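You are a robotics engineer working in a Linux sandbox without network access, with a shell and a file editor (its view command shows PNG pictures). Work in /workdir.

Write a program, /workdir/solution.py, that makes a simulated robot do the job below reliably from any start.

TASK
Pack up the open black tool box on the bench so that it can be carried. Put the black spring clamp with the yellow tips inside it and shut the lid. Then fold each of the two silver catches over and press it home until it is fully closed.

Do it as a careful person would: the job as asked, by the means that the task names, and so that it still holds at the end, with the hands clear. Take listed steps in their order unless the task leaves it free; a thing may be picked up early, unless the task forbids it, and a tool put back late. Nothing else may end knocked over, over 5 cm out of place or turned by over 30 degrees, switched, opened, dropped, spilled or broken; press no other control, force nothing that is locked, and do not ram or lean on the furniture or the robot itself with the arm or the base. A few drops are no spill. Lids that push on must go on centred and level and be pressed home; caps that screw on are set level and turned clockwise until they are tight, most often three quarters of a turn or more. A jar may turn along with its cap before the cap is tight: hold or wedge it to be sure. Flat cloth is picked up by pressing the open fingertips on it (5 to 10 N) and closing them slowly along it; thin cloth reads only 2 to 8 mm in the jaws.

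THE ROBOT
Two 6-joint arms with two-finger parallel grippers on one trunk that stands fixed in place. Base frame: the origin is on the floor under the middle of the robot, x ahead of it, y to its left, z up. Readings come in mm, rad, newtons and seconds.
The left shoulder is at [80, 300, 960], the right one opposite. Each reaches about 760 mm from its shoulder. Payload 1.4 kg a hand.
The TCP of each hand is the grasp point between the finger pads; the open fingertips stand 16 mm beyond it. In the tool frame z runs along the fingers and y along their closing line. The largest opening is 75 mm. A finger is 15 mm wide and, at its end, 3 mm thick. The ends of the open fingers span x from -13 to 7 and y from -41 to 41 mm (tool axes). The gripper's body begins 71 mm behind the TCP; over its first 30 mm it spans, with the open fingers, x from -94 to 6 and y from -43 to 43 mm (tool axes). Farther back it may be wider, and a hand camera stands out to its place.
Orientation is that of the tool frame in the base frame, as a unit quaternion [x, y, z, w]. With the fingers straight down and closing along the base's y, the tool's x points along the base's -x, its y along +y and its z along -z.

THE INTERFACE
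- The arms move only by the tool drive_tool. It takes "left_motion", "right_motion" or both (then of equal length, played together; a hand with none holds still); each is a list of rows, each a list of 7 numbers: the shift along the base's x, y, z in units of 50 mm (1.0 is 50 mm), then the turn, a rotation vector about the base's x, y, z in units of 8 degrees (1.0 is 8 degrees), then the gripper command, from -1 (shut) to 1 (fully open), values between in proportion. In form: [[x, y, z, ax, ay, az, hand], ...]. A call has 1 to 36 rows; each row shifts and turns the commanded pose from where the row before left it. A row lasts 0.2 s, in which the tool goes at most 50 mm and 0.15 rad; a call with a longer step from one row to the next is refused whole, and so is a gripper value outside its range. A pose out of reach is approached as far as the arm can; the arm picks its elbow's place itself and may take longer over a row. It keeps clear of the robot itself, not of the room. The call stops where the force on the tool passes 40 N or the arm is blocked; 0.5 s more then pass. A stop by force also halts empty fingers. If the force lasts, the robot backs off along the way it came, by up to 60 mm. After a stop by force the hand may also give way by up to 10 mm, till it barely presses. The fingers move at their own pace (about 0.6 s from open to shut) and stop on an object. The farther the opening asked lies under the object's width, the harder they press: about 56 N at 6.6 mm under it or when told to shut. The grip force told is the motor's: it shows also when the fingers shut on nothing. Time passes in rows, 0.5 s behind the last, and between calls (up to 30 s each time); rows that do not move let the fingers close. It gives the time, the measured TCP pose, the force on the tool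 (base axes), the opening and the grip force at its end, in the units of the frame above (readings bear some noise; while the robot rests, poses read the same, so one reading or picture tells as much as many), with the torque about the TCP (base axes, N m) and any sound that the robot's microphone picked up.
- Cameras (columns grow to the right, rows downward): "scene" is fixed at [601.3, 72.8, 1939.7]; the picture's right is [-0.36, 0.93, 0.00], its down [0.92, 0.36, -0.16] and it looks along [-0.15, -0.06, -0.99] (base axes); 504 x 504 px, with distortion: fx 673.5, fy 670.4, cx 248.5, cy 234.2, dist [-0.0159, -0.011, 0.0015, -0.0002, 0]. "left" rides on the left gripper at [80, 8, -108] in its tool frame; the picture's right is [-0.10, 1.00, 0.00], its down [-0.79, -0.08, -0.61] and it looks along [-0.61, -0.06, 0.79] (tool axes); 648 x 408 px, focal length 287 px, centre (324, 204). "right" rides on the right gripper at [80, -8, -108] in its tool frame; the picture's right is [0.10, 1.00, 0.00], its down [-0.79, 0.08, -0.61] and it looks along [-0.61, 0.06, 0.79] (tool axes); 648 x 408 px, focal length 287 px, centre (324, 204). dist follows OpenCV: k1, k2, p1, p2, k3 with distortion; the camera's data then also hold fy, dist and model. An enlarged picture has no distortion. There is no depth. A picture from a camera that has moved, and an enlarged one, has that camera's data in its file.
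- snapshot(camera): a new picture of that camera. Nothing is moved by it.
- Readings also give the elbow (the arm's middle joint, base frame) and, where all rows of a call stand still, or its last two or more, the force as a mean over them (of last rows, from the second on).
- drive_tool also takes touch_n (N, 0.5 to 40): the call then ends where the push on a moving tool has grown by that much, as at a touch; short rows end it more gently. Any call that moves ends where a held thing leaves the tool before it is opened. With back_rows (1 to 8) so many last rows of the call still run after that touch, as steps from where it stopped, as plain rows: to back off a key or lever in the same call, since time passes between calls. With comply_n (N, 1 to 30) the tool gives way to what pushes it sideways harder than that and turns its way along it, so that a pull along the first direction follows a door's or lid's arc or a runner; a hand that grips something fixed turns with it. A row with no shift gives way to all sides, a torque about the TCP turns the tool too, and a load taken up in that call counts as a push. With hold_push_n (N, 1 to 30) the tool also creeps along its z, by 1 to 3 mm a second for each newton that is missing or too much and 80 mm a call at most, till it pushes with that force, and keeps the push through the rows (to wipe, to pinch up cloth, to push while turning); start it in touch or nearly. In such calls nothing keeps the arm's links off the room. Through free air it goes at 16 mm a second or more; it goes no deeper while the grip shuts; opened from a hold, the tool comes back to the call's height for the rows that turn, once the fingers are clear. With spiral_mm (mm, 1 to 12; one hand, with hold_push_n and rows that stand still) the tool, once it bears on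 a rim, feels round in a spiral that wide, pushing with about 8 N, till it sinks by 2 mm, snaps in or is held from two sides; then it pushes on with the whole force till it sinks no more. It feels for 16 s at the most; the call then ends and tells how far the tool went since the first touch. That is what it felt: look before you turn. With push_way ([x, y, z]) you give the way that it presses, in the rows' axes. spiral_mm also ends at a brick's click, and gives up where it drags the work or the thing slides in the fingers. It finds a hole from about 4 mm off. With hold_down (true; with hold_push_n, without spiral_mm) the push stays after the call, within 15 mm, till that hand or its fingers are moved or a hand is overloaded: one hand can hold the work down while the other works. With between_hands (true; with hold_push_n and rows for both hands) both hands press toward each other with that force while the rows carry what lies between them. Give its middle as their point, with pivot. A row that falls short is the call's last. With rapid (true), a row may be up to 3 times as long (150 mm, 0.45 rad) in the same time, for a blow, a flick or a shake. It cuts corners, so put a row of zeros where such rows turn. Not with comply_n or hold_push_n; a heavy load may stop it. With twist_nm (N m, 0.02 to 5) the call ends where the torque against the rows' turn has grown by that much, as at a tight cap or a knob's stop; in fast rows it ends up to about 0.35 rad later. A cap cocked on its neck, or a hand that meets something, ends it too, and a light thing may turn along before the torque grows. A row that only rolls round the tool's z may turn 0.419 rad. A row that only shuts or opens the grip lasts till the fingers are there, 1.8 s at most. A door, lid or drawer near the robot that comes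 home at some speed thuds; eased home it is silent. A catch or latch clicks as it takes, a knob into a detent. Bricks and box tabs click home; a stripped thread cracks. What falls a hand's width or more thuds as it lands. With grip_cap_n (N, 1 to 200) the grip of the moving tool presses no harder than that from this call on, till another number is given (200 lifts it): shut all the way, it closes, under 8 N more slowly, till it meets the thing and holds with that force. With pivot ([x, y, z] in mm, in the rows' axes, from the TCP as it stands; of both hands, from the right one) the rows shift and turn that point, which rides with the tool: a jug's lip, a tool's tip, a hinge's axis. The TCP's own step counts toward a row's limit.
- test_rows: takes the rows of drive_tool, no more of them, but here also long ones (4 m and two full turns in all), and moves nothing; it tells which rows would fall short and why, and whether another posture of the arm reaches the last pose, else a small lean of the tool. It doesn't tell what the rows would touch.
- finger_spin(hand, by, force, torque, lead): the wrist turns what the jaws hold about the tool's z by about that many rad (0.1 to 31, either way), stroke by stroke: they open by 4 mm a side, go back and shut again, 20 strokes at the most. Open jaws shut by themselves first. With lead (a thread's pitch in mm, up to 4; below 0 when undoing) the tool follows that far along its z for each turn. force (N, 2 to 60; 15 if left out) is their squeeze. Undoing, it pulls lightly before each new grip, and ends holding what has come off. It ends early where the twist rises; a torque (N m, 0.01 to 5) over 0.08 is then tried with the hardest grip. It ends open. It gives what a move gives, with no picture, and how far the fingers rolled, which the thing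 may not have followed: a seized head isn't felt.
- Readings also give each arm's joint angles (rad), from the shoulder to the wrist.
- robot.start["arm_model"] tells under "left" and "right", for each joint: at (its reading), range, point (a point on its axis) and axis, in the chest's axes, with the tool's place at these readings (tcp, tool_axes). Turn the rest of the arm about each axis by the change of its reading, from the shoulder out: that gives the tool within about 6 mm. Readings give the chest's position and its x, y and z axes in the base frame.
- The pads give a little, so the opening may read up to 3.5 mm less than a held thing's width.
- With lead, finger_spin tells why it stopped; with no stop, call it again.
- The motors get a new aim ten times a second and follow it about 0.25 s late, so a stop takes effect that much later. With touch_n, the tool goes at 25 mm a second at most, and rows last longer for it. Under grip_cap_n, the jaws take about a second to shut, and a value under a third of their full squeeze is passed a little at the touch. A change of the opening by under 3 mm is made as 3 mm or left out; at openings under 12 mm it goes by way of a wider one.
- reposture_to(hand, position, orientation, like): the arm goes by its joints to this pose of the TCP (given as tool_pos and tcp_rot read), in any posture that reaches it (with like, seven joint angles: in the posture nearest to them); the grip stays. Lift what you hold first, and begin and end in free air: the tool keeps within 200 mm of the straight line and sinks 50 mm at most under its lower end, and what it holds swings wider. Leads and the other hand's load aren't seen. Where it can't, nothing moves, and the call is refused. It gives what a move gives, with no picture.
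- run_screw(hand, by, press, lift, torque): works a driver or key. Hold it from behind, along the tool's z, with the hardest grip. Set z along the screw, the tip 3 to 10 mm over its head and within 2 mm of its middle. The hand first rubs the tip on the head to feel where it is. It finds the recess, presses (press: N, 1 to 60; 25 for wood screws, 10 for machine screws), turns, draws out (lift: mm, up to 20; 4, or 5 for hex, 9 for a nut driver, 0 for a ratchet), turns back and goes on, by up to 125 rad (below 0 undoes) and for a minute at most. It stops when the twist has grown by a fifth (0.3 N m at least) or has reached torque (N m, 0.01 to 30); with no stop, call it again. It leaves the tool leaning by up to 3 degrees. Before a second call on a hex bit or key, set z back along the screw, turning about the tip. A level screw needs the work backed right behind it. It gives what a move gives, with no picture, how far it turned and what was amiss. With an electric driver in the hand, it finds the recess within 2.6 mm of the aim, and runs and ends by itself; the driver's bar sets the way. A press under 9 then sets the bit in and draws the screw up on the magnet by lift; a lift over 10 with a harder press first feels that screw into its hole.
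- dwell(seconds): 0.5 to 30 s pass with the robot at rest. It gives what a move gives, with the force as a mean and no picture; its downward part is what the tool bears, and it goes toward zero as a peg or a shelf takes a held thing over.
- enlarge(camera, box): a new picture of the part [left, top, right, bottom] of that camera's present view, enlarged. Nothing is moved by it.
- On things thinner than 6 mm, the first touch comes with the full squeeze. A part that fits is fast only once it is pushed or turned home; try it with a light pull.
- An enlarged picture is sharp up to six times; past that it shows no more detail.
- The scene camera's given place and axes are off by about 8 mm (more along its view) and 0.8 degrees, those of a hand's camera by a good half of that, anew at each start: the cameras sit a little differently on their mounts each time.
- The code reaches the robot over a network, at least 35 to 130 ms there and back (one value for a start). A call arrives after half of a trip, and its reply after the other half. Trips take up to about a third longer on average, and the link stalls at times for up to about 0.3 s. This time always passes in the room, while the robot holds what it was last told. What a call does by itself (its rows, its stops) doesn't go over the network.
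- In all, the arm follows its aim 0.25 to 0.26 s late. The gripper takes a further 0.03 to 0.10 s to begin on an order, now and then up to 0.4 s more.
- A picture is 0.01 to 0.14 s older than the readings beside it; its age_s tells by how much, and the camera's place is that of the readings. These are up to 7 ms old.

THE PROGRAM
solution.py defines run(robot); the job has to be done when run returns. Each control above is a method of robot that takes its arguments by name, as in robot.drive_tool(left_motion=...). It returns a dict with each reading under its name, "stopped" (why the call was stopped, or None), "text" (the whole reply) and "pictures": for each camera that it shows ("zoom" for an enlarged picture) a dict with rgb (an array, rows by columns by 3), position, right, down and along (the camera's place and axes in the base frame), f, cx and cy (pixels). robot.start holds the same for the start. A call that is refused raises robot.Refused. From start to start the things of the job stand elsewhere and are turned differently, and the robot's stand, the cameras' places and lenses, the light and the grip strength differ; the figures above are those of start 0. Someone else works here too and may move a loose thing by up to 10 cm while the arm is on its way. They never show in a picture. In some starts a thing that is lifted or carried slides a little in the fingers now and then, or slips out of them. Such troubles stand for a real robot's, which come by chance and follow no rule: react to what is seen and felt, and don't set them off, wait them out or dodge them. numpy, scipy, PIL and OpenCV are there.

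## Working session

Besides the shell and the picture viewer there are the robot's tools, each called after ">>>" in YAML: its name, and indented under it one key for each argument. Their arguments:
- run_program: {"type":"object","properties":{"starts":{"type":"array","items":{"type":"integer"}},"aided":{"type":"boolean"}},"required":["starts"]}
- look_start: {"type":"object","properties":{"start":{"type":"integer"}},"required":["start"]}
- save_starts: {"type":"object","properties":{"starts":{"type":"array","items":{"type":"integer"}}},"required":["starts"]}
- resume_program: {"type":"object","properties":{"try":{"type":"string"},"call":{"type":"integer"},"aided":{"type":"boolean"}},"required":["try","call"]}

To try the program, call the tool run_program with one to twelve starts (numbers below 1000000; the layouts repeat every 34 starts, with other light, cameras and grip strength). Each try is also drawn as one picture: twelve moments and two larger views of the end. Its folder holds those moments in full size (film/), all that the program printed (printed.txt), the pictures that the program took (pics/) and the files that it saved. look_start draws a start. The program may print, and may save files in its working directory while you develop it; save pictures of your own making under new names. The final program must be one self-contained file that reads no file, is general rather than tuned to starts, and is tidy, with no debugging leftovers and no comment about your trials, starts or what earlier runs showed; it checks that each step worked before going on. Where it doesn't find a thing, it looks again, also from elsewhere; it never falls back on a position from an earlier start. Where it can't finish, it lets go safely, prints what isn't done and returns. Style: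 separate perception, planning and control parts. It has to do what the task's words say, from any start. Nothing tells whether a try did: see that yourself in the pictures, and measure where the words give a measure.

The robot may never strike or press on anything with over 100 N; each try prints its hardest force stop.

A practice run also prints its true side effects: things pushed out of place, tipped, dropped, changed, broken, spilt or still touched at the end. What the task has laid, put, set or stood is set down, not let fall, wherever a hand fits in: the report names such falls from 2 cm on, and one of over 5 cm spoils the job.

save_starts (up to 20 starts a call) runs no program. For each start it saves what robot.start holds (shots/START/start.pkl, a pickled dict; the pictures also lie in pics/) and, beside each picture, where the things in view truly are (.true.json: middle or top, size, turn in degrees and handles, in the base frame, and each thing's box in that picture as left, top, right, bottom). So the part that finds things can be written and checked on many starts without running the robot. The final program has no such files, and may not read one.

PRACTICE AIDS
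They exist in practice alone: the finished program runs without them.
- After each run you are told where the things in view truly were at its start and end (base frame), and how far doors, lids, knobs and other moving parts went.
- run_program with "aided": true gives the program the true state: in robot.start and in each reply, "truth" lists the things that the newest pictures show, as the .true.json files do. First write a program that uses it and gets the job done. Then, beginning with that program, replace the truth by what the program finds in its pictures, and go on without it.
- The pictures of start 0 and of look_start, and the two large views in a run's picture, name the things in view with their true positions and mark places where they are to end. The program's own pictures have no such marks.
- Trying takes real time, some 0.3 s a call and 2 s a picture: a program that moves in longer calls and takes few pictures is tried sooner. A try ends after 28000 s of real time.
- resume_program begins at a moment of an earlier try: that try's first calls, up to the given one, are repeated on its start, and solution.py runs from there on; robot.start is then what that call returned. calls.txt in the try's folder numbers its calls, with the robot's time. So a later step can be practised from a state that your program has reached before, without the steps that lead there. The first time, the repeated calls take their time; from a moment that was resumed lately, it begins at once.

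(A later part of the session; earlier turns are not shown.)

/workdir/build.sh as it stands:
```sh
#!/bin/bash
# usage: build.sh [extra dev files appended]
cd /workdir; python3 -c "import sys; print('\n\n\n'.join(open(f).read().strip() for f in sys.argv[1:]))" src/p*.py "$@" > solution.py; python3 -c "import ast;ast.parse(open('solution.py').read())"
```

>>> run_program:
  starts: [116]
  aided: true

```text
start 116: the program ran to its end; ended at 302 s after 137 calls; force stops 0; side effects: none; picture: runs/032_start116/film.png
truly, at the start (base frame, mm): spring clamp middle [590.0, 146.0, 872.0], turned 11.0 degrees; tool box middle [620.0, -35.0, 921.0], turned 180.0 degrees; tool box lid middle [620.0, -209.0, 1079.0], turned to 105.0 degrees (shut 0.0, open 105.0); tool box left catch middle [732.0, 105.0, 939.0], turned to 100.0 degrees (shut 0.0, open 100.0); tool box right catch middle [508.0, 105.0, 939.0], turned to 100.0 degrees (shut 0.0, open 100.0); low e tuning peg middle [533.0, -415.0, 939.0], turned to -180.0 degrees (shut -180.0, open 180.0); microfibre cloth middle [465.0, -507.0, 863.0], its own corners [[537.0, -587.0, 863.0], [544.0, -440.0, 866.0], [397.0, -430.0, 866.0], [390.0, -577.0, 864.0]], 100% lying open; b tuning peg middle [647.0, -365.0, 939.0], turned to -90.0 degrees (shut -180.0, open 180.0); top e tuning peg middle [647.0, -415.0, 939.0], turned to 0.0 degrees (shut -180.0, open 180.0); cork neck rest middle [590.0, -580.0, 893.0], turned 90.0 degrees; label printer plug middle [750.0, -180.0, 872.0], turned 90.0 degrees; marker pen middle [780.0, 150.0, 869.0], turned 90.0 degrees
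truly, at the end (base frame, mm): tool box middle [631.0, -30.0, 922.0], turned 180.0 degrees; tool box lid middle [631.0, -27.0, 1026.0], turned to -0.0 degrees (shut 0.0, open 105.0); tool box left catch middle [744.0, 81.0, 986.0], turned to 0.0 degrees (shut 0.0, open 100.0); tool box right catch middle [520.0, 83.0, 986.0], turned to 0.0 degrees (shut 0.0, open 100.0); d tuning peg middle [533.0, -315.0, 939.0], turned to 90.0 degrees (shut -180.0, open 180.0); a tuning peg middle [533.0, -365.0, 939.0], turned to -0.0 degrees (shut -180.0, open 180.0); low e tuning peg middle [533.0, -415.0, 939.0], turned to -180.0 degrees (shut -180.0, open 180.0); marker pen middle [780.0, 150.0, 869.0], turned 90.0 degrees; g tuning peg middle [647.0, -315.0, 939.0], turned to 0.0 degrees (shut -180.0, open 180.0); b tuning peg middle [647.0, -365.0, 939.0], turned to -90.0 degrees (shut -180.0, open 180.0)
truly, parts that move: tool box lid turns from 0 (shut) to 105 (open) degrees: 105 at the start, -0 to 105 on the way, -0 at the end; tool box left catch turns from 0 (shut) to 100 (open) degrees: 100 at the start, -0 to 100 on the way, 0 at the end; tool box right catch turns from 0 (shut) to 100 (open) degrees: 100 at the start, -0 to 100 on the way, 0 at the end; low e tuning peg turns from -180 (shut) to 180 (open) degrees: -180 at the start, -180 to -180 on the way, -180 at the end; b tuning peg turns from -180 (shut) to 180 (open) degrees: -90 at the start, -90 to -90 on the way, -90 at the end; top e tuning peg turns from -180 (shut) to 180 (open) degrees: 0 at the start, 0 to 0 on the way, 0 at the end; a tuning peg turns from -180 (shut) to 180 (open) degrees: -0 at the start, -0 to -0 on the way, -0 at the end; d tuning peg turns from -180 (shut) to 180 (open) degrees: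 90 at the start, 90 to 90 on the way, 90 at the end
```

```bash
cd /workdir && (cd dev && python3 sm.py 032) && ./build.sh dev/log.py && cp -r src src_bak_0730
```

```text
start116 T g[16 -18]  17 ['stopped in row 2 (left hand): the held thing left the tool; the commanded  !a move was cut short (stopped in row 2 (left hand):  BACK T g[-34 28]  33 ['stopped in row 21 (left hand): the held thing left the tool; the commanded !a move was cut short (stopped in row 21 (left hand): BACK T g[8 -0] L lid p5 K box+0+3 c0 K c1 box+4+1 Kb end | fb.79 wb.64 fc.77 sc.60 hp.63 
```

>>> run_program:
  starts: [101,102,103,104,105,106,107,108,109,110,111,112]
  aided: true

```text
start 101: the program ran to its end; ended at 256 s after 110 calls; force stops 0; side effects: none; picture: runs/033_start101/film.png
truly, at the start (base frame, mm): spring clamp middle [476.0, 141.0, 872.0], turned 30.0 degrees; tool box middle [520.0, -85.0, 921.0], turned 180.0 degrees; tool box lid middle [520.0, -259.0, 1079.0], turned to 105.0 degrees (shut 0.0, open 105.0); tool box left catch middle [632.0, 55.0, 939.0], turned to 100.0 degrees (shut 0.0, open 100.0); tool box right catch middle [408.0, 55.0, 939.0], turned to 100.0 degrees (shut 0.0, open 100.0); d tuning peg middle [433.0, -365.0, 939.0], turned to 90.0 degrees (shut -180.0, open 180.0); a tuning peg middle [433.0, -415.0, 939.0], turned to -0.0 degrees (shut -180.0, open 180.0); low e tuning peg middle [433.0, -465.0, 939.0], turned to -180.0 degrees (shut -180.0, open 180.0); microfibre cloth middle [365.0, -557.0, 863.0], its own corners [[437.0, -637.0, 863.0], [444.0, -490.0, 866.0], [297.0, -480.0, 866.0], [290.0, -627.0, 864.0]], 100% lying open; g tuning peg middle [547.0, -365.0, 939.0], turned to 0.0 degrees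 (shut -180.0, open 180.0); b tuning peg middle [547.0, -415.0, 939.0], turned to -90.0 degrees (shut -180.0, open 180.0); top e tuning peg middle [547.0, -465.0, 939.0], turned to 0.0 degrees (shut -180.0, open 180.0); cork neck rest middle [490.0, -630.0, 893.0], turned 90.0 degrees; marker pen middle [680.0, 100.0, 869.0], turned 90.0 degrees
truly, at the end (base frame, mm): tool box middle [528.0, -83.0, 921.0], turned -180.0 degrees; tool box lid middle [528.0, -80.0, 1026.0], turned to -0.0 degrees (shut 0.0, open 105.0); tool box left catch middle [639.0, 31.0, 986.0], turned to 0.0 degrees (shut 0.0, open 100.0); tool box right catch middle [415.0, 29.0, 986.0], turned to 0.0 degrees (shut 0.0, open 100.0); d tuning peg middle [433.0, -365.0, 939.0], turned to 90.0 degrees (shut -180.0, open 180.0); a tuning peg middle [433.0, -415.0, 939.0], turned to -0.0 degrees (shut -180.0, open 180.0); low e tuning peg middle [433.0, -465.0, 939.0], turned to -180.0 degrees (shut -180.0, open 180.0); marker pen middle [680.0, 100.0, 869.0], turned 90.0 degrees; g tuning peg middle [547.0, -365.0, 939.0], turned to 0.0 degrees (shut -180.0, open 180.0); b tuning peg middle [547.0, -415.0, 939.0], turned to -90.0 degrees (shut -180.0, open 180.0)
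truly, parts that move: tool box lid turns from 0 (shut) to 105 (open) degrees: 105 at the start, -0 to 105 on the way, -0 at the end; tool box left catch turns from 0 (shut) to 100 (open) degrees: 100 at the start, -0 to 100 on the way, 0 at the end; tool box right catch turns from 0 (shut) to 100 (open) degrees: 100 at the start, -0 to 100 on the way, 0 at the end; d tuning peg turns from -180 (shut) to 180 (open) degrees: 90 at the start, 90 to 90 on the way, 90 at the end; a tuning peg turns from -180 (shut) to 180 (open) degrees: -0 at the start, -0 to -0 on the way, -0 at the end; low e tuning peg turns from -180 (shut) to 180 (open) degrees: -180 at the start, -180 to -180 on the way, -180 at the end; g tuning peg turns from -180 (shut) to 180 (open) degrees: 0 at the start, 0 to 0 on the way, 0 at the end; b tuning peg turns from -180 (shut) to 180 (open) degrees: -90 at the start, -90 to -90 on the way, -90 at the end

start 102: the program ran to its end; ended at 241 s after 109 calls; force stops 0; side effects: none; picture: runs/033_start102/film.png
truly, at the start (base frame, mm): spring clamp middle [617.0, 238.0, 873.0], turned -115.0 degrees; tool box middle [570.0, 15.0, 921.0], turned 180.0 degrees; tool box lid middle [570.0, -159.0, 1079.0], turned to 105.0 degrees (shut 0.0, open 105.0); tool box left catch middle [682.0, 155.0, 939.0], turned to 100.0 degrees (shut 0.0, open 100.0); tool box right catch middle [458.0, 155.0, 939.0], turned to 100.0 degrees (shut 0.0, open 100.0); a tuning peg middle [483.0, -315.0, 939.0], turned to -0.0 degrees (shut -180.0, open 180.0); microfibre cloth middle [415.0, -457.0, 863.0], its own corners [[487.0, -537.0, 863.0], [494.0, -390.0, 866.0], [347.0, -380.0, 866.0], [340.0, -527.0, 864.0]], 100% lying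 open; low e tuning peg middle [483.0, -365.0, 939.0], turned to -180.0 degrees (shut -180.0, open 180.0); b tuning peg middle [597.0, -315.0, 939.0], turned to -90.0 degrees (shut -180.0, open 180.0); top e tuning peg middle [597.0, -365.0, 939.0], turned to 0.0 degrees (shut -180.0, open 180.0); cork neck rest middle [540.0, -530.0, 893.0], turned 90.0 degrees; marker pen middle [730.0, 200.0, 869.0], turned 90.0 degrees
truly, at the end (base frame, mm): tool box middle [579.0, 18.0, 922.0], turned -179.0 degrees; tool box lid middle [579.0, 22.0, 1026.0], turned to -0.0 degrees (shut 0.0, open 105.0); tool box left catch middle [688.0, 133.0, 986.0], turned to 0.0 degrees (shut 0.0, open 100.0); tool box right catch middle [464.0, 129.0, 986.0], turned to 0.0 degrees (shut 0.0, open 100.0); d tuning peg middle [483.0, -265.0, 939.0], turned to 90.0 degrees (shut -180.0, open 180.0); a tuning peg middle [483.0, -315.0, 939.0], turned to -0.0 degrees (shut -180.0, open 180.0); low e tuning peg middle [483.0, -365.0, 939.0], turned to -180.0 degrees (shut -180.0, open 180.0); g tuning peg middle [597.0, -265.0, 939.0], turned to 0.0 degrees (shut -180.0, open 180.0); b tuning peg middle [597.0, -315.0, 939.0], turned to -90.0 degrees (shut -180.0, open 180.0); marker pen middle [730.0, 200.0, 869.0], turned 90.0 degrees
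truly, parts that move: tool box lid turns from 0 (shut) to 105 (open) degrees: 105 at the start, -0 to 105 on the way, -0 at the end; tool box left catch turns from 0 (shut) to 100 (open) degrees: 100 at the start, -0 to 100 on the way, 0 at the end; tool box right catch turns from 0 (shut) to 100 (open) degrees: 100 at the start, -0 to 100 on the way, 0 at the end; a tuning peg turns from -180 (shut) to 180 (open) degrees: -0 at the start, -0 to -0 on the way, -0 at the end; low e tuning peg turns from -180 (shut) to 180 (open) degrees: -180 at the start, -180 to -180 on the way, -180 at the end; b tuning peg turns from -180 (shut) to 180 (open) degrees: -90 at the start, -90 to -90 on the way, -90 at the end; top e tuning peg turns from -180 (shut) to 180 (open) degrees: 0 at the start, 0 to 0 on the way, 0 at the end; guitar low e string slides from 0 (shut) to 3 (open) mm: -0 at the start, -0 to -0 on the way, -0 at the end

start 103: the program ran to its end; ended at 235 s after 112 calls; force stops 0; side effects: none; picture: runs/033_start103/film.png
truly, at the start (base frame, mm): spring clamp middle [520.0, 127.0, 872.0], turned 126.0 degrees; tool box middle [520.0, -85.0, 921.0], turned 180.0 degrees; tool box lid middle [520.0, -259.0, 1079.0], turned to 105.0 degrees (shut 0.0, open 105.0); tool box left catch middle [632.0, 55.0, 939.0], turned to 100.0 degrees (shut 0.0, open 100.0); tool box right catch middle [408.0, 55.0, 939.0], turned to 100.0 degrees (shut 0.0, open 100.0); low e tuning peg middle [433.0, -465.0, 939.0], turned to -180.0 degrees (shut -180.0, open 180.0); microfibre cloth middle [365.0, -557.0, 863.0], its own corners [[437.0, -637.0, 863.0], [444.0, -490.0, 866.0], [297.0, -480.0, 866.0], [290.0, -627.0, 864.0]], 100%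 lying open; top e tuning peg middle [547.0, -465.0, 939.0], turned to 0.0 degrees (shut -180.0, open 180.0); cork neck rest middle [490.0, -630.0, 893.0], turned 90.0 degrees; marker pen middle [680.0, 100.0, 869.0], turned 90.0 degrees; label printer plug middle [650.0, -230.0, 872.0], turned 90.0 degrees
truly, at the end (base frame, mm): tool box middle [526.0, -80.0, 921.0], turned 179.0 degrees; tool box lid middle [527.0, -76.0, 1026.0], turned to -0.0 degrees (shut 0.0, open 105.0); tool box left catch middle [641.0, 31.0, 986.0], turned to 0.0 degrees (shut 0.0, open 100.0); tool box right catch middle [417.0, 35.0, 986.0], turned to 0.0 degrees (shut 0.0, open 100.0); d tuning peg middle [433.0, -365.0, 939.0], turned to 90.0 degrees (shut -180.0, open 180.0); a tuning peg middle [433.0, -415.0, 939.0], turned to -0.0 degrees (shut -180.0, open 180.0); low e tuning peg middle [433.0, -465.0, 939.0], turned to -180.0 degrees (shut -180.0, open 180.0); marker pen middle [680.0, 100.0, 869.0], turned 90.0 degrees; g tuning peg middle [547.0, -365.0, 939.0], turned to 0.0 degrees (shut -180.0, open 180.0); b tuning peg middle [547.0, -415.0, 939.0], turned to -90.0 degrees (shut -180.0, open 180.0)
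truly, parts that move: tool box lid turns from 0 (shut) to 105 (open) degrees: 105 at the start, -0 to 105 on the way, -0 at the end; tool box left catch turns from 0 (shut) to 100 (open) degrees: 100 at the start, 0 to 100 on the way, 0 at the end; tool box right catch turns from 0 (shut) to 100 (open) degrees: 100 at the start, -0 to 100 on the way, 0 at the end; low e tuning peg turns from -180 (shut) to 180 (open) degrees: -180 at the start, -180 to -180 on the way, -180 at the end; top e tuning peg turns from -180 (shut) to 180 (open) degrees: 0 at the start, 0 to 0 on the way, 0 at the end; guitar low e string slides from 0 (shut) to 3 (open) mm: -0 at the start, -0 to -0 on the way, -0 at the end; guitar a string slides from 0 (shut) to 3 (open) mm: -0 at the start, -0 to -0 on the way, -0 at the end; guitar d string slides from 0 (shut) to 3 (open) mm: -0 at the start, -0 to -0 on the way, -0 at the end

start 104: the program ran to its end; ended at 245 s after 115 calls; force stops 0; side effects: none; picture: runs/033_start104/film.png
truly, at the start (base frame, mm): spring clamp middle [620.0, 212.0, 872.0], turned 98.0 degrees; tool box middle [570.0, 15.0, 921.0], turned 180.0 degrees; tool box lid middle [570.0, -159.0, 1079.0], turned to 105.0 degrees (shut 0.0, open 105.0); tool box left catch middle [682.0, 155.0, 939.0], turned to 100.0 degrees (shut 0.0, open 100.0); tool box right catch middle [458.0, 155.0, 939.0], turned to 100.0 degrees (shut 0.0, open 100.0); a tuning peg middle [483.0, -315.0, 939.0], turned to -0.0 degrees (shut -180.0, open 180.0); d tuning peg middle [483.0, -265.0, 939.0], turned to 90.0 degrees (shut -180.0, open 180.0); microfibre cloth middle [415.0, -457.0, 863.0], its own corners [[487.0, -537.0, 863.0], [494.0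, -390.0, 866.0], [347.0, -380.0, 866.0], [340.0, -527.0, 864.0]], 100% lying open; low e tuning peg middle [483.0, -365.0, 939.0], turned to -180.0 degrees (shut -180.0, open 180.0); b tuning peg middle [597.0, -315.0, 939.0], turned to -90.0 degrees (shut -180.0, open 180.0); g tuning peg middle [597.0, -265.0, 939.0], turned to 0.0 degrees (shut -180.0, open 180.0); top e tuning peg middle [597.0, -365.0, 939.0], turned to 0.0 degrees (shut -180.0, open 180.0); cork neck rest middle [540.0, -530.0, 893.0], turned 90.0 degrees; marker pen middle [730.0, 200.0, 869.0], turned 90.0 degrees
truly, at the end (base frame, mm): tool box middle [581.0, 16.0, 922.0], turned -178.0 degrees; tool box lid middle [580.0, 19.0, 1026.0], turned to -0.0 degrees (shut 0.0, open 105.0); tool box left catch middle [688.0, 133.0, 986.0], turned to 0.0 degrees (shut 0.0, open 100.0); tool box right catch middle [464.0, 124.0, 986.0], turned to 0.0 degrees (shut 0.0, open 100.0); d tuning peg middle [483.0, -265.0, 939.0], turned to 90.0 degrees (shut -180.0, open 180.0); a tuning peg middle [483.0, -315.0, 939.0], turned to -0.0 degrees (shut -180.0, open 180.0); low e tuning peg middle [483.0, -365.0, 939.0], turned to -180.0 degrees (shut -180.0, open 180.0); g tuning peg middle [597.0, -265.0, 939.0], turned to 0.0 degrees (shut -180.0, open 180.0); marker pen middle [730.0, 200.0, 869.0], turned 90.0 degrees; b tuning peg middle [597.0, -315.0, 939.0], turned to -90.0 degrees (shut -180.0, open 180.0); top e tuning peg middle [597.0, -365.0, 939.0], turned to 0.0 degrees (shut -180.0, open 180.0); microfibre cloth middle [415.0, -457.0, 863.0], its own corners [[487.0, -537.0, 863.0], [494.0, -390.0, 866.0], [347.0, -380.0, 866.0], [340.0, -527.0, 864.0]], 100% lying open
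truly, parts that move: tool box lid turns from 0 (shut) to 105 (open) degrees: 105 at the start, -0 to 105 on the way, -0 at the end; tool box left catch turns from 0 (shut) to 100 (open) degrees: 100 at the start, -0 to 100 on the way, 0 at the end; tool box right catch turns from 0 (shut) to 100 (open) degrees: 100 at the start, -0 to 100 on the way, 0 at the end; a tuning peg turns from -180 (shut) to 180 (open) degrees: -0 at the start, -0 to -0 on the way, -0 at the end; d tuning peg turns from -180 (shut) to 180 (open) degrees: 90 at the start, 90 to 90 on the way, 90 at the end; low e tuning peg turns from -180 (shut) to 180 (open) degrees: -180 at the start, -180 to -180 on the way, -180 at the end; b tuning peg turns from -180 (shut) to 180 (open) degrees: -90 at the start, -90 to -90 on the way, -90 at the end; g tuning peg turns from -180 (shut) to 180 (open) degrees: 0 at the start, 0 to 0 on the way, 0 at the end

start 105: the program ran to its end; ended at 234 s after 111 calls; force stops 0; side effects: none; picture: runs/033_start105/film.png
truly, at the start (base frame, mm): spring clamp middle [568.0, 251.0, 872.0], turned -12.0 degrees; tool box middle [570.0, 15.0, 921.0], turned 180.0 degrees; tool box lid middle [570.0, -159.0, 1079.0], turned to 105.0 degrees (shut 0.0, open 105.0); tool box left catch middle [682.0, 155.0, 939.0], turned to 100.0 degrees (shut 0.0, open 100.0); tool box right catch middle [458.0, 155.0, 939.0], turned to 100.0 degrees (shut 0.0, open 100.0); a tuning peg middle [483.0, -315.0, 939.0], turned to -0.0 degrees (shut -180.0, open 180.0); microfibre cloth middle [415.0, -457.0, 863.0], its own corners [[487.0, -537.0, 863.0], [494.0, -390.0, 866.0], [347.0, -380.0, 866.0], [340.0, -527.0, 864.0]], 100% lying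 open; low e tuning peg middle [483.0, -365.0, 939.0], turned to -180.0 degrees (shut -180.0, open 180.0); b tuning peg middle [597.0, -315.0, 939.0], turned to -90.0 degrees (shut -180.0, open 180.0); top e tuning peg middle [597.0, -365.0, 939.0], turned to 0.0 degrees (shut -180.0, open 180.0); cork neck rest middle [540.0, -530.0, 893.0], turned 90.0 degrees; marker pen middle [730.0, 200.0, 869.0], turned 90.0 degrees; label printer plug middle [700.0, -130.0, 872.0], turned 90.0 degrees
truly, at the end (base frame, mm): tool box middle [580.0, 18.0, 922.0], turned -179.0 degrees; tool box lid middle [580.0, 21.0, 1026.0], turned to -0.0 degrees (shut 0.0, open 105.0); tool box left catch middle [691.0, 132.0, 986.0], turned to 0.0 degrees (shut 0.0, open 100.0); tool box right catch middle [467.0, 129.0, 986.0], turned to 0.0 degrees (shut 0.0, open 100.0); d tuning peg middle [483.0, -265.0, 939.0], turned to 90.0 degrees (shut -180.0, open 180.0); a tuning peg middle [483.0, -315.0, 939.0], turned to -0.0 degrees (shut -180.0, open 180.0); low e tuning peg middle [483.0, -365.0, 939.0], turned to -180.0 degrees (shut -180.0, open 180.0); g tuning peg middle [597.0, -265.0, 939.0], turned to 0.0 degrees (shut -180.0, open 180.0); b tuning peg middle [597.0, -315.0, 939.0], turned to -90.0 degrees (shut -180.0, open 180.0); marker pen middle [730.0, 200.0, 869.0], turned 90.0 degrees; top e tuning peg middle [597.0, -365.0, 939.0], turned to 0.0 degrees (shut -180.0, open 180.0); microfibre cloth middle [415.0, -457.0, 863.0], its own corners [[487.0, -537.0, 863.0], [494.0, -390.0, 866.0], [347.0, -380.0, 866.0], [340.0, -527.0, 864.0]], 100% lying open
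truly, parts that move: tool box lid turns from 0 (shut) to 105 (open) degrees: 105 at the start, -0 to 105 on the way, -0 at the end; tool box left catch turns from 0 (shut) to 100 (open) degrees: 100 at the start, -0 to 100 on the way, 0 at the end; tool box right catch turns from 0 (shut) to 100 (open) degrees: 100 at the start, 0 to 100 on the way, 0 at the end; a tuning peg turns from -180 (shut) to 180 (open) degrees: -0 at the start, -0 to -0 on the way, -0 at the end; low e tuning peg turns from -180 (shut) to 180 (open) degrees: -180 at the start, -180 to -180 on the way, -180 at the end; b tuning peg turns from -180 (shut) to 180 (open) degrees: -90 at the start, -90 to -90 on the way, -90 at the end; top e tuning peg turns from -180 (shut) to 180 (open) degrees: 0 at the start, 0 to 0 on the way, 0 at the end; guitar low e string slides from 0 (shut) to 3 (open) mm: -0 at the start, -0 to -0 on the way, -0 at the end

start 106: the program ran to its end; ended at 253 s after 114 calls; force stops 0; side effects: none; picture: runs/033_start106/film.png
truly, at the start (base frame, mm): spring clamp middle [571.0, 209.0, 872.0], turned -6.0 degrees; tool box middle [620.0, 15.0, 921.0], turned 180.0 degrees; tool box lid middle [620.0, -159.0, 1079.0], turned to 105.0 degrees (shut 0.0, open 105.0); tool box left catch middle [732.0, 155.0, 939.0], turned to 100.0 degrees (shut 0.0, open 100.0); tool box right catch middle [508.0, 155.0, 939.0], turned to 100.0 degrees (shut 0.0, open 100.0); a tuning peg middle [533.0, -315.0, 939.0], turned to -0.0 degrees (shut -180.0, open 180.0); microfibre cloth middle [465.0, -457.0, 863.0], its own corners [[537.0, -537.0, 863.0], [544.0, -390.0, 866.0], [397.0, -380.0, 866.0], [390.0, -527.0, 864.0]], 100% lying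 open; b tuning peg middle [647.0, -315.0, 939.0], turned to -90.0 degrees (shut -180.0, open 180.0); top e tuning peg middle [647.0, -365.0, 939.0], turned to 0.0 degrees (shut -180.0, open 180.0); cork neck rest middle [590.0, -530.0, 893.0], turned 90.0 degrees; label printer plug middle [750.0, -130.0, 872.0], turned 90.0 degrees; marker pen middle [780.0, 200.0, 869.0], turned 90.0 degrees
truly, at the end (base frame, mm): tool box middle [622.0, 17.0, 921.0], turned -180.0 degrees; tool box lid middle [622.0, 20.0, 1026.0], turned to -0.0 degrees (shut 0.0, open 105.0); tool box left catch middle [733.0, 130.0, 986.0], turned to 0.0 degrees (shut 0.0, open 100.0); tool box right catch middle [509.0, 129.0, 986.0], turned to 0.0 degrees (shut 0.0, open 100.0); d tuning peg middle [533.0, -265.0, 939.0], turned to 90.0 degrees (shut -180.0, open 180.0); a tuning peg middle [533.0, -315.0, 939.0], turned to -0.0 degrees (shut -180.0, open 180.0); low e tuning peg middle [533.0, -365.0, 939.0], turned to -180.0 degrees (shut -180.0, open 180.0); marker pen middle [780.0, 200.0, 869.0], turned 90.0 degrees; g tuning peg middle [647.0, -265.0, 939.0], turned to 0.0 degrees (shut -180.0, open 180.0)
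truly, parts that move: tool box lid turns from 0 (shut) to 105 (open) degrees: 105 at the start, -0 to 105 on the way, -0 at the end; tool box left catch turns from 0 (shut) to 100 (open) degrees: 100 at the start, -0 to 100 on the way, 0 at the end; tool box right catch turns from 0 (shut) to 100 (open) degrees: 100 at the start, -0 to 100 on the way, 0 at the end; a tuning peg turns from -180 (shut) to 180 (open) degrees: -0 at the start, -0 to -0 on the way, -0 at the end; b tuning peg turns from -180 (shut) to 180 (open) degrees: -90 at the start, -90 to -90 on the way, -90 at the end; top e tuning peg turns from -180 (shut) to 180 (open) degrees: 0 at the start, 0 to 0 on the way, 0 at the end; guitar low e string slides from 0 (shut) to 3 (open) mm: -0 at the start, -0 to -0 on the way, -0 at the end; guitar a string slides from 0 (shut) to 3 (open) mm: -0 at the start, -0 to -0 on the way, -0 at the end

start 107: the program ran to its end; ended at 237 s after 111 calls; force stops 0; side effects: none; picture: runs/033_start107/film.png
truly, at the start (base frame, mm): spring clamp middle [552.0, 118.0, 872.0], turned 143.0 degrees; tool box middle [520.0, -85.0, 921.0], turned 180.0 degrees; tool box lid middle [520.0, -259.0, 1079.0], turned to 105.0 degrees (shut 0.0, open 105.0); tool box left catch middle [632.0, 55.0, 939.0], turned to 100.0 degrees (shut 0.0, open 100.0); tool box right catch middle [408.0, 55.0, 939.0], turned to 100.0 degrees (shut 0.0, open 100.0); a tuning peg middle [433.0, -415.0, 939.0], turned to -0.0 degrees (shut -180.0, open 180.0); microfibre cloth middle [365.0, -557.0, 863.0], its own corners [[437.0, -637.0, 863.0], [444.0, -490.0, 866.0], [297.0, -480.0, 866.0], [290.0, -627.0, 864.0]], 100% lying open; b tuning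 peg middle [547.0, -415.0, 939.0], turned to -90.0 degrees (shut -180.0, open 180.0); top e tuning peg middle [547.0, -465.0, 939.0], turned to 0.0 degrees (shut -180.0, open 180.0); cork neck rest middle [490.0, -630.0, 893.0], turned 90.0 degrees; marker pen middle [680.0, 100.0, 869.0], turned 90.0 degrees
truly, at the end (base frame, mm): tool box middle [526.0, -80.0, 921.0], turned -180.0 degrees; tool box lid middle [526.0, -77.0, 1026.0], turned to -0.0 degrees (shut 0.0, open 105.0); tool box left catch middle [638.0, 32.0, 986.0], turned to 0.0 degrees (shut 0.0, open 100.0); tool box right catch middle [414.0, 32.0, 986.0], turned to 0.0 degrees (shut 0.0, open 100.0); d tuning peg middle [433.0, -365.0, 939.0], turned to 90.0 degrees (shut -180.0, open 180.0); a tuning peg middle [433.0, -415.0, 939.0], turned to -0.0 degrees (shut -180.0, open 180.0); marker pen middle [680.0, 100.0, 869.0], turned 90.0 degrees; low e tuning peg middle [433.0, -465.0, 939.0], turned to -180.0 degrees (shut -180.0, open 180.0); g tuning peg middle [547.0, -365.0, 939.0], turned to 0.0 degrees (shut -180.0, open 180.0)
truly, parts that move: tool box lid turns from 0 (shut) to 105 (open) degrees: 105 at the start, -0 to 105 on the way, -0 at the end; tool box left catch turns from 0 (shut) to 100 (open) degrees: 100 at the start, -0 to 100 on the way, 0 at the end; tool box right catch turns from 0 (shut) to 100 (open) degrees: 100 at the start, -0 to 100 on the way, 0 at the end; a tuning peg turns from -180 (shut) to 180 (open) degrees: -0 at the start, -0 to -0 on the way, -0 at the end; b tuning peg turns from -180 (shut) to 180 (open) degrees: -90 at the start, -90 to -90 on the way, -90 at the end; top e tuning peg turns from -180 (shut) to 180 (open) degrees: 0 at the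 start, 0 to 0 on the way, 0 at the end; label printer lid turns from 0 (shut) to 95 (open) degrees: -0 at the start, -0 to -0 on the way, -0 at the end; g tuning peg turns from -180 (shut) to 180 (open) degrees: 0 at the start, 0 to 0 on the way, 0 at the end

start 108: the program ran to its end; ended at 215 s after 105 calls; force stops 0; side effects: none; picture: runs/033_start108/film.png
truly, at the start (base frame, mm): spring clamp middle [545.0, 176.0, 872.0], turned 148.0 degrees; tool box middle [570.0, -35.0, 921.0], turned 180.0 degrees; tool box lid middle [570.0, -209.0, 1079.0], turned to 105.0 degrees (shut 0.0, open 105.0); tool box left catch middle [682.0, 105.0, 939.0], turned to 100.0 degrees (shut 0.0, open 100.0); tool box right catch middle [458.0, 105.0, 939.0], turned to 100.0 degrees (shut 0.0, open 100.0); a tuning peg middle [483.0, -365.0, 939.0], turned to -0.0 degrees (shut -180.0, open 180.0); low e tuning peg middle [483.0, -415.0, 939.0], turned to -180.0 degrees (shut -180.0, open 180.0); microfibre cloth middle [415.0, -507.0, 863.0], its own corners [[487.0, -587.0, 863.0], [494.0, -440.0, 866.0], [347.0, -430.0, 866.0], [340.0, -577.0, 864.0]], 100% lying open; b tuning peg middle [597.0, -365.0, 939.0], turned to -90.0 degrees (shut -180.0, open 180.0); top e tuning peg middle [597.0, -415.0, 939.0], turned to 0.0 degrees (shut -180.0, open 180.0); cork neck rest middle [540.0, -580.0, 893.0], turned 90.0 degrees; marker pen middle [730.0, 150.0, 869.0], turned 90.0 degrees; label printer plug middle [700.0, -180.0, 872.0], turned 90.0 degrees
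truly, at the end (base frame, mm): tool box middle [572.0, -30.0, 922.0], turned 180.0 degrees; tool box lid middle [572.0, -27.0, 1026.0], turned to -0.0 degrees (shut 0.0, open 105.0); tool box left catch middle [685.0, 81.0, 986.0], turned to 0.0 degrees (shut 0.0, open 100.0); tool box right catch middle [461.0, 83.0, 986.0], turned to 0.0 degrees (shut 0.0, open 100.0); d tuning peg middle [483.0, -315.0, 939.0], turned to 90.0 degrees (shut -180.0, open 180.0); a tuning peg middle [483.0, -365.0, 939.0], turned to -0.0 degrees (shut -180.0, open 180.0); low e tuning peg middle [483.0, -415.0, 939.0], turned to -180.0 degrees (shut -180.0, open 180.0); g tuning peg middle [597.0, -315.0, 939.0], turned to 0.0 degrees (shut -180.0, open 180.0); marker pen middle [730.0, 150.0, 869.0], turned 90.0 degrees; b tuning peg middle [597.0, -365.0, 939.0], turned to -90.0 degrees (shut -180.0, open 180.0); top e tuning peg middle [597.0, -415.0, 939.0], turned to 0.0 degrees (shut -180.0, open 180.0); microfibre cloth middle [415.0, -507.0, 863.0], its own corners [[487.0, -587.0, 863.0], [494.0, -440.0, 866.0], [347.0, -430.0, 866.0], [340.0, -577.0, 864.0]], 100% lying open
truly, parts that move: tool box lid turns from 0 (shut) to 105 (open) degrees: 105 at the start, -0 to 105 on the way, -0 at the end; tool box left catch turns from 0 (shut) to 100 (open) degrees: 100 at the start, 0 to 100 on the way, 0 at the end; tool box right catch turns from 0 (shut) to 100 (open) degrees: 100 at the start, 0 to 100 on the way, 0 at the end; a tuning peg turns from -180 (shut) to 180 (open) degrees: -0 at the start, -0 to -0 on the way, -0 at the end; low e tuning peg turns from -180 (shut) to 180 (open) degrees: -180 at the start, -180 to -180 on the way, -180 at the end; b tuning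 peg turns from -180 (shut) to 180 (open) degrees: -90 at the start, -90 to -90 on the way, -90 at the end; top e tuning peg turns from -180 (shut) to 180 (open) degrees: 0 at the start, 0 to 0 on the way, 0 at the end; label printer lid turns from 0 (shut) to 95 (open) degrees: -0 at the start, -0 to -0 on the way, -0 at the end

start 109: the program ran to its end; ended at 237 s after 111 calls; force stops 0; side effects: none; picture: runs/033_start109/film.png
truly, at the start (base frame, mm): spring clamp middle [642.0, 216.0, 872.0], turned 77.0 degrees; tool box middle [620.0, 15.0, 921.0], turned 180.0 degrees; tool box lid middle [620.0, -159.0, 1079.0], turned to 105.0 degrees (shut 0.0, open 105.0); tool box left catch middle [732.0, 155.0, 939.0], turned to 100.0 degrees (shut 0.0, open 100.0); tool box right catch middle [508.0, 155.0, 939.0], turned to 100.0 degrees (shut 0.0, open 100.0); a tuning peg middle [533.0, -315.0, 939.0], turned to -0.0 degrees (shut -180.0, open 180.0); low e tuning peg middle [533.0, -365.0, 939.0], turned to -180.0 degrees (shut -180.0, open 180.0); microfibre cloth middle [465.0, -457.0, 863.0], its own corners [[537.0, -537.0, 863.0], [544.0, -390.0, 866.0], [397.0, -380.0, 866.0], [390.0, -527.0, 864.0]], 100% lying open; b tuning peg middle [647.0, -315.0, 939.0], turned to -90.0 degrees (shut -180.0, open 180.0); top e tuning peg middle [647.0, -365.0, 939.0], turned to 0.0 degrees (shut -180.0, open 180.0); cork neck rest middle [590.0, -530.0, 893.0], turned 90.0 degrees; marker pen middle [780.0, 200.0, 869.0], turned 90.0 degrees
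truly, at the end (base frame, mm): tool box middle [629.0, 19.0, 921.0], turned -179.0 degrees; tool box lid middle [629.0, 23.0, 1026.0], turned to -0.0 degrees (shut 0.0, open 105.0); tool box left catch middle [739.0, 134.0, 986.0], turned to 0.0 degrees (shut 0.0, open 100.0); tool box right catch middle [515.0, 130.0, 986.0], turned to 0.0 degrees (shut 0.0, open 100.0); d tuning peg middle [533.0, -265.0, 939.0], turned to 90.0 degrees (shut -180.0, open 180.0); a tuning peg middle [533.0, -315.0, 939.0], turned to -0.0 degrees (shut -180.0, open 180.0); low e tuning peg middle [533.0, -365.0, 939.0], turned to -180.0 degrees (shut -180.0, open 180.0); marker pen middle [780.0, 200.0, 869.0], turned 90.0 degrees; g tuning peg middle [647.0, -265.0, 939.0], turned to 0.0 degrees (shut -180.0, open 180.0)
truly, parts that move: tool box lid turns from 0 (shut) to 105 (open) degrees: 105 at the start, -0 to 105 on the way, -0 at the end; tool box left catch turns from 0 (shut) to 100 (open) degrees: 100 at the start, -0 to 100 on the way, 0 at the end; tool box right catch turns from 0 (shut) to 100 (open) degrees: 100 at the start, 0 to 100 on the way, 0 at the end; a tuning peg turns from -180 (shut) to 180 (open) degrees: -0 at the start, -0 to -0 on the way, -0 at the end; low e tuning peg turns from -180 (shut) to 180 (open) degrees: -180 at the start, -180 to -180 on the way, -180 at the end; b tuning peg turns from -180 (shut) to 180 (open) degrees: -90 at the start, -90 to -90 on the way, -90 at the end; top e tuning peg turns from -180 (shut) to 180 (open) degrees: 0 at the start, 0 to 0 on the way, 0 at the end; guitar low e string slides from 0 (shut) to 3 (open) mm: -0 at the start, -0 to -0 on the way, -0 at the end

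start 110: the program ran to its end; ended at 232 s after 108 calls; force stops 0; side effects: none; picture: runs/033_start110/film.png
truly, at the start (base frame, mm): spring clamp middle [555.0, 140.0, 872.0], turned -24.0 degrees; tool box middle [520.0, -35.0, 921.0], turned 180.0 degrees; tool box lid middle [520.0, -209.0, 1079.0], turned to 105.0 degrees (shut 0.0, open 105.0); tool box left catch middle [632.0, 105.0, 939.0], turned to 100.0 degrees (shut 0.0, open 100.0); tool box right catch middle [408.0, 105.0, 939.0], turned to 100.0 degrees (shut 0.0, open 100.0); low e tuning peg middle [433.0, -415.0, 939.0], turned to -180.0 degrees (shut -180.0, open 180.0); microfibre cloth middle [365.0, -507.0, 863.0], its own corners [[437.0, -587.0, 863.0], [444.0, -440.0, 866.0], [297.0, -430.0, 866.0], [290.0, -577.0, 864.0]], 100% lying open; top e tuning peg middle [547.0, -415.0, 939.0], turned to 0.0 degrees (shut -180.0, open 180.0); marker pen middle [680.0, 150.0, 869.0], turned 90.0 degrees; cork neck rest middle [490.0, -580.0, 893.0], turned 90.0 degrees; label printer plug middle [650.0, -180.0, 872.0], turned 90.0 degrees
truly, at the end (base frame, mm): tool box middle [529.0, -29.0, 921.0], turned 180.0 degrees; tool box lid middle [529.0, -25.0, 1026.0], turned to -0.0 degrees (shut 0.0, open 105.0); tool box left catch middle [641.0, 84.0, 986.0], turned to 0.0 degrees (shut 0.0, open 100.0); tool box right catch middle [417.0, 84.0, 986.0], turned to 0.0 degrees (shut 0.0, open 100.0); d tuning peg middle [433.0, -315.0, 939.0], turned to 90.0 degrees (shut -180.0, open 180.0); a tuning peg middle [433.0, -365.0, 939.0], turned to -0.0 degrees (shut -180.0, open 180.0); low e tuning peg middle [433.0, -415.0, 939.0], turned to -180.0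 degrees (shut -180.0, open 180.0); marker pen middle [680.0, 150.0, 869.0], turned 90.0 degrees; g tuning peg middle [547.0, -315.0, 939.0], turned to 0.0 degrees (shut -180.0, open 180.0); b tuning peg middle [547.0, -365.0, 939.0], turned to -90.0 degrees (shut -180.0, open 180.0)
truly, parts that move: tool box lid turns from 0 (shut) to 105 (open) degrees: 105 at the start, -0 to 105 on the way, -0 at the end; tool box left catch turns from 0 (shut) to 100 (open) degrees: 100 at the start, -0 to 100 on the way, 0 at the end; tool box right catch turns from 0 (shut) to 100 (open) degrees: 100 at the start, 0 to 100 on the way, 0 at the end; low e tuning peg turns from -180 (shut) to 180 (open) degrees: -180 at the start, -180 to -180 on the way, -180 at the end; top e tuning peg turns from -180 (shut) to 180 (open) degrees: 0 at the start, 0 to 0 on the way, 0 at the end; g tuning peg turns from -180 (shut) to 180 (open) degrees: 0 at the start, 0 to 0 on the way, 0 at the end; b tuning peg turns from -180 (shut) to 180 (open) degrees: -90 at the start, -90 to -90 on the way, -90 at the end; d tuning peg turns from -180 (shut) to 180 (open) degrees: 90 at the start, 90 to 90 on the way, 90 at the end

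start 111: the program ran to its end; ended at 253 s after 115 calls; force stops 1, the hardest at 40 N; side effects: none; picture: runs/033_start111/film.png
truly, at the start (base frame, mm): spring clamp middle [591.0, 222.0, 872.0], turned 124.0 degrees; tool box middle [570.0, 15.0, 921.0], turned 180.0 degrees; tool box lid middle [570.0, -159.0, 1079.0], turned to 105.0 degrees (shut 0.0, open 105.0); tool box left catch middle [682.0, 155.0, 939.0], turned to 100.0 degrees (shut 0.0, open 100.0); tool box right catch middle [458.0, 155.0, 939.0], turned to 100.0 degrees (shut 0.0, open 100.0); a tuning peg middle [483.0, -315.0, 939.0], turned to -0.0 degrees (shut -180.0, open 180.0); d tuning peg middle [483.0, -265.0, 939.0], turned to 90.0 degrees (shut -180.0, open 180.0); microfibre cloth middle [415.0, -457.0, 863.0], its own corners [[487.0, -537.0, 863.0], [494.0, -390.0, 866.0], [347.0, -380.0, 866.0], [340.0, -527.0, 864.0]], 100% lying open; low e tuning peg middle [483.0, -365.0, 939.0], turned to -180.0 degrees (shut -180.0, open 180.0); b tuning peg middle [597.0, -315.0, 939.0], turned to -90.0 degrees (shut -180.0, open 180.0); g tuning peg middle [597.0, -265.0, 939.0], turned to 0.0 degrees (shut -180.0, open 180.0); cork neck rest middle [540.0, -530.0, 893.0], turned 90.0 degrees; marker pen middle [730.0, 200.0, 869.0], turned 90.0 degrees
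truly, at the end (base frame, mm): tool box middle [580.0, 16.0, 921.0], turned -179.0 degrees; tool box lid middle [580.0, 20.0, 1026.0], turned to -0.0 degrees (shut 0.0, open 105.0); tool box left catch middle [691.0, 131.0, 986.0], turned to 0.0 degrees (shut 0.0, open 100.0); tool box right catch middle [467.0, 128.0, 986.0], turned to 0.0 degrees (shut 0.0, open 100.0); d tuning peg middle [483.0, -265.0, 939.0], turned to 90.0 degrees (shut -180.0, open 180.0); a tuning peg middle [483.0, -315.0, 939.0], turned to -0.0 degrees (shut -180.0, open 180.0); low e tuning peg middle [483.0, -365.0, 939.0], turned to -180.0 degrees (shut -180.0, open 180.0); g tuning peg middle [597.0, -265.0, 939.0], turned to 0.0 degrees (shut -180.0, open 180.0); b tuning peg middle [597.0, -315.0, 939.0], turned to -90.0 degrees (shut -180.0, open 180.0); marker pen middle [730.0, 200.0, 869.0], turned 90.0 degrees; top e tuning peg middle [597.0, -365.0, 939.0], turned to 0.0 degrees (shut -180.0, open 180.0); microfibre cloth middle [415.0, -457.0, 863.0], its own corners [[487.0, -537.0, 863.0], [494.0, -390.0, 866.0], [347.0, -380.0, 866.0], [340.0, -527.0, 864.0]], 100% lying open
truly, parts that move: tool box lid turns from 0 (shut) to 105 (open) degrees: 105 at the start, -0 to 105 on the way, -0 at the end; tool box left catch turns from 0 (shut) to 100 (open) degrees: 100 at the start, -0 to 100 on the way, 0 at the end; tool box right catch turns from 0 (shut) to 100 (open) degrees: 100 at the start, -0 to 100 on the way, 0 at the end; a tuning peg turns from -180 (shut) to 180 (open) degrees: -0 at the start, -0 to -0 on the way, -0 at the end; d tuning peg turns from -180 (shut) to 180 (open) degrees: 90 at the start, 90 to 90 on the way, 90 at the end; low e tuning peg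 turns from -180 (shut) to 180 (open) degrees: -180 at the start, -180 to -180 on the way, -180 at the end; b tuning peg turns from -180 (shut) to 180 (open) degrees: -90 at the start, -90 to -90 on the way, -90 at the end; g tuning peg turns from -180 (shut) to 180 (open) degrees: 0 at the start, 0 to 0 on the way, 0 at the end

start 112: the program ran to its end; ended at 220 s after 100 calls; force stops 0; side effects: none; picture: runs/033_start112/film.png
truly, at the start (base frame, mm): spring clamp middle [628.0, 196.0, 872.0], turned 0.0 degrees; tool box middle [570.0, -35.0, 921.0], turned 180.0 degrees; tool box lid middle [570.0, -209.0, 1079.0], turned to 105.0 degrees (shut 0.0, open 105.0); tool box left catch middle [682.0, 105.0, 939.0], turned to 100.0 degrees (shut 0.0, open 100.0); tool box right catch middle [458.0, 105.0, 939.0], turned to 100.0 degrees (shut 0.0, open 100.0); low e tuning peg middle [483.0, -415.0, 939.0], turned to -180.0 degrees (shut -180.0, open 180.0); microfibre cloth middle [415.0, -507.0, 863.0], its own corners [[487.0, -587.0, 863.0], [494.0, -440.0, 866.0], [347.0, -430.0, 866.0], [340.0, -577.0, 864.0]], 100% lying open; top e tuning peg middle [597.0, -415.0, 939.0], turned to 0.0 degrees (shut -180.0, open 180.0); marker pen middle [730.0, 150.0, 869.0], turned 90.0 degrees; cork neck rest middle [540.0, -580.0, 893.0], turned 90.0 degrees; label printer plug middle [700.0, -180.0, 872.0], turned 90.0 degrees
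truly, at the end (base frame, mm): tool box middle [575.0, -32.0, 922.0], turned -180.0 degrees; tool box lid middle [575.0, -29.0, 1026.0], turned to -0.0 degrees (shut 0.0, open 105.0); tool box left catch middle [687.0, 80.0, 986.0], turned to 0.0 degrees (shut 0.0, open 100.0); tool box right catch middle [463.0, 80.0, 986.0], turned to 0.0 degrees (shut 0.0, open 100.0); d tuning peg middle [483.0, -315.0, 939.0], turned to 90.0 degrees (shut -180.0, open 180.0); a tuning peg middle [483.0, -365.0, 939.0], turned to -0.0 degrees (shut -180.0, open 180.0); low e tuning peg middle [483.0, -415.0, 939.0], turned to -180.0 degrees (shut -180.0, open 180.0); g tuning peg middle [597.0, -315.0, 939.0], turned to 0.0 degrees (shut -180.0, open 180.0); marker pen middle [730.0, 150.0, 869.0], turned 90.0 degrees; b tuning peg middle [597.0, -365.0, 939.0], turned to -90.0 degrees (shut -180.0, open 180.0); microfibre cloth middle [415.0, -507.0, 863.0], its own corners [[487.0, -587.0, 863.0], [494.0, -440.0, 866.0], [347.0, -430.0, 866.0], [340.0, -577.0, 864.0]], 100% lying open; top e tuning peg middle [597.0, -415.0, 939.0], turned to 0.0 degrees (shut -180.0, open 180.0)
truly, parts that move: tool box lid turns from 0 (shut) to 105 (open) degrees: 105 at the start, -0 to 105 on the way, -0 at the end; tool box left catch turns from 0 (shut) to 100 (open) degrees: 100 at the start, 0 to 100 on the way, 0 at the end; tool box right catch turns from 0 (shut) to 100 (open) degrees: 100 at the start, -0 to 100 on the way, 0 at the end; low e tuning peg turns from -180 (shut) to 180 (open) degrees: -180 at the start, -180 to -180 on the way, -180 at the end; top e tuning peg turns from -180 (shut) to 180 (open) degrees: 0 at the start, 0 to 0 on the way, 0 at the end; g tuning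 peg turns from -180 (shut) to 180 (open) degrees: 0 at the start, 0 to 0 on the way, 0 at the end; d tuning peg turns from -180 (shut) to 180 (open) degrees: 90 at the start, 90 to 90 on the way, 90 at the end; a tuning peg turns from -180 (shut) to 180 (open) degrees: -0 at the start, -0 to -0 on the way, -0 at the end
```

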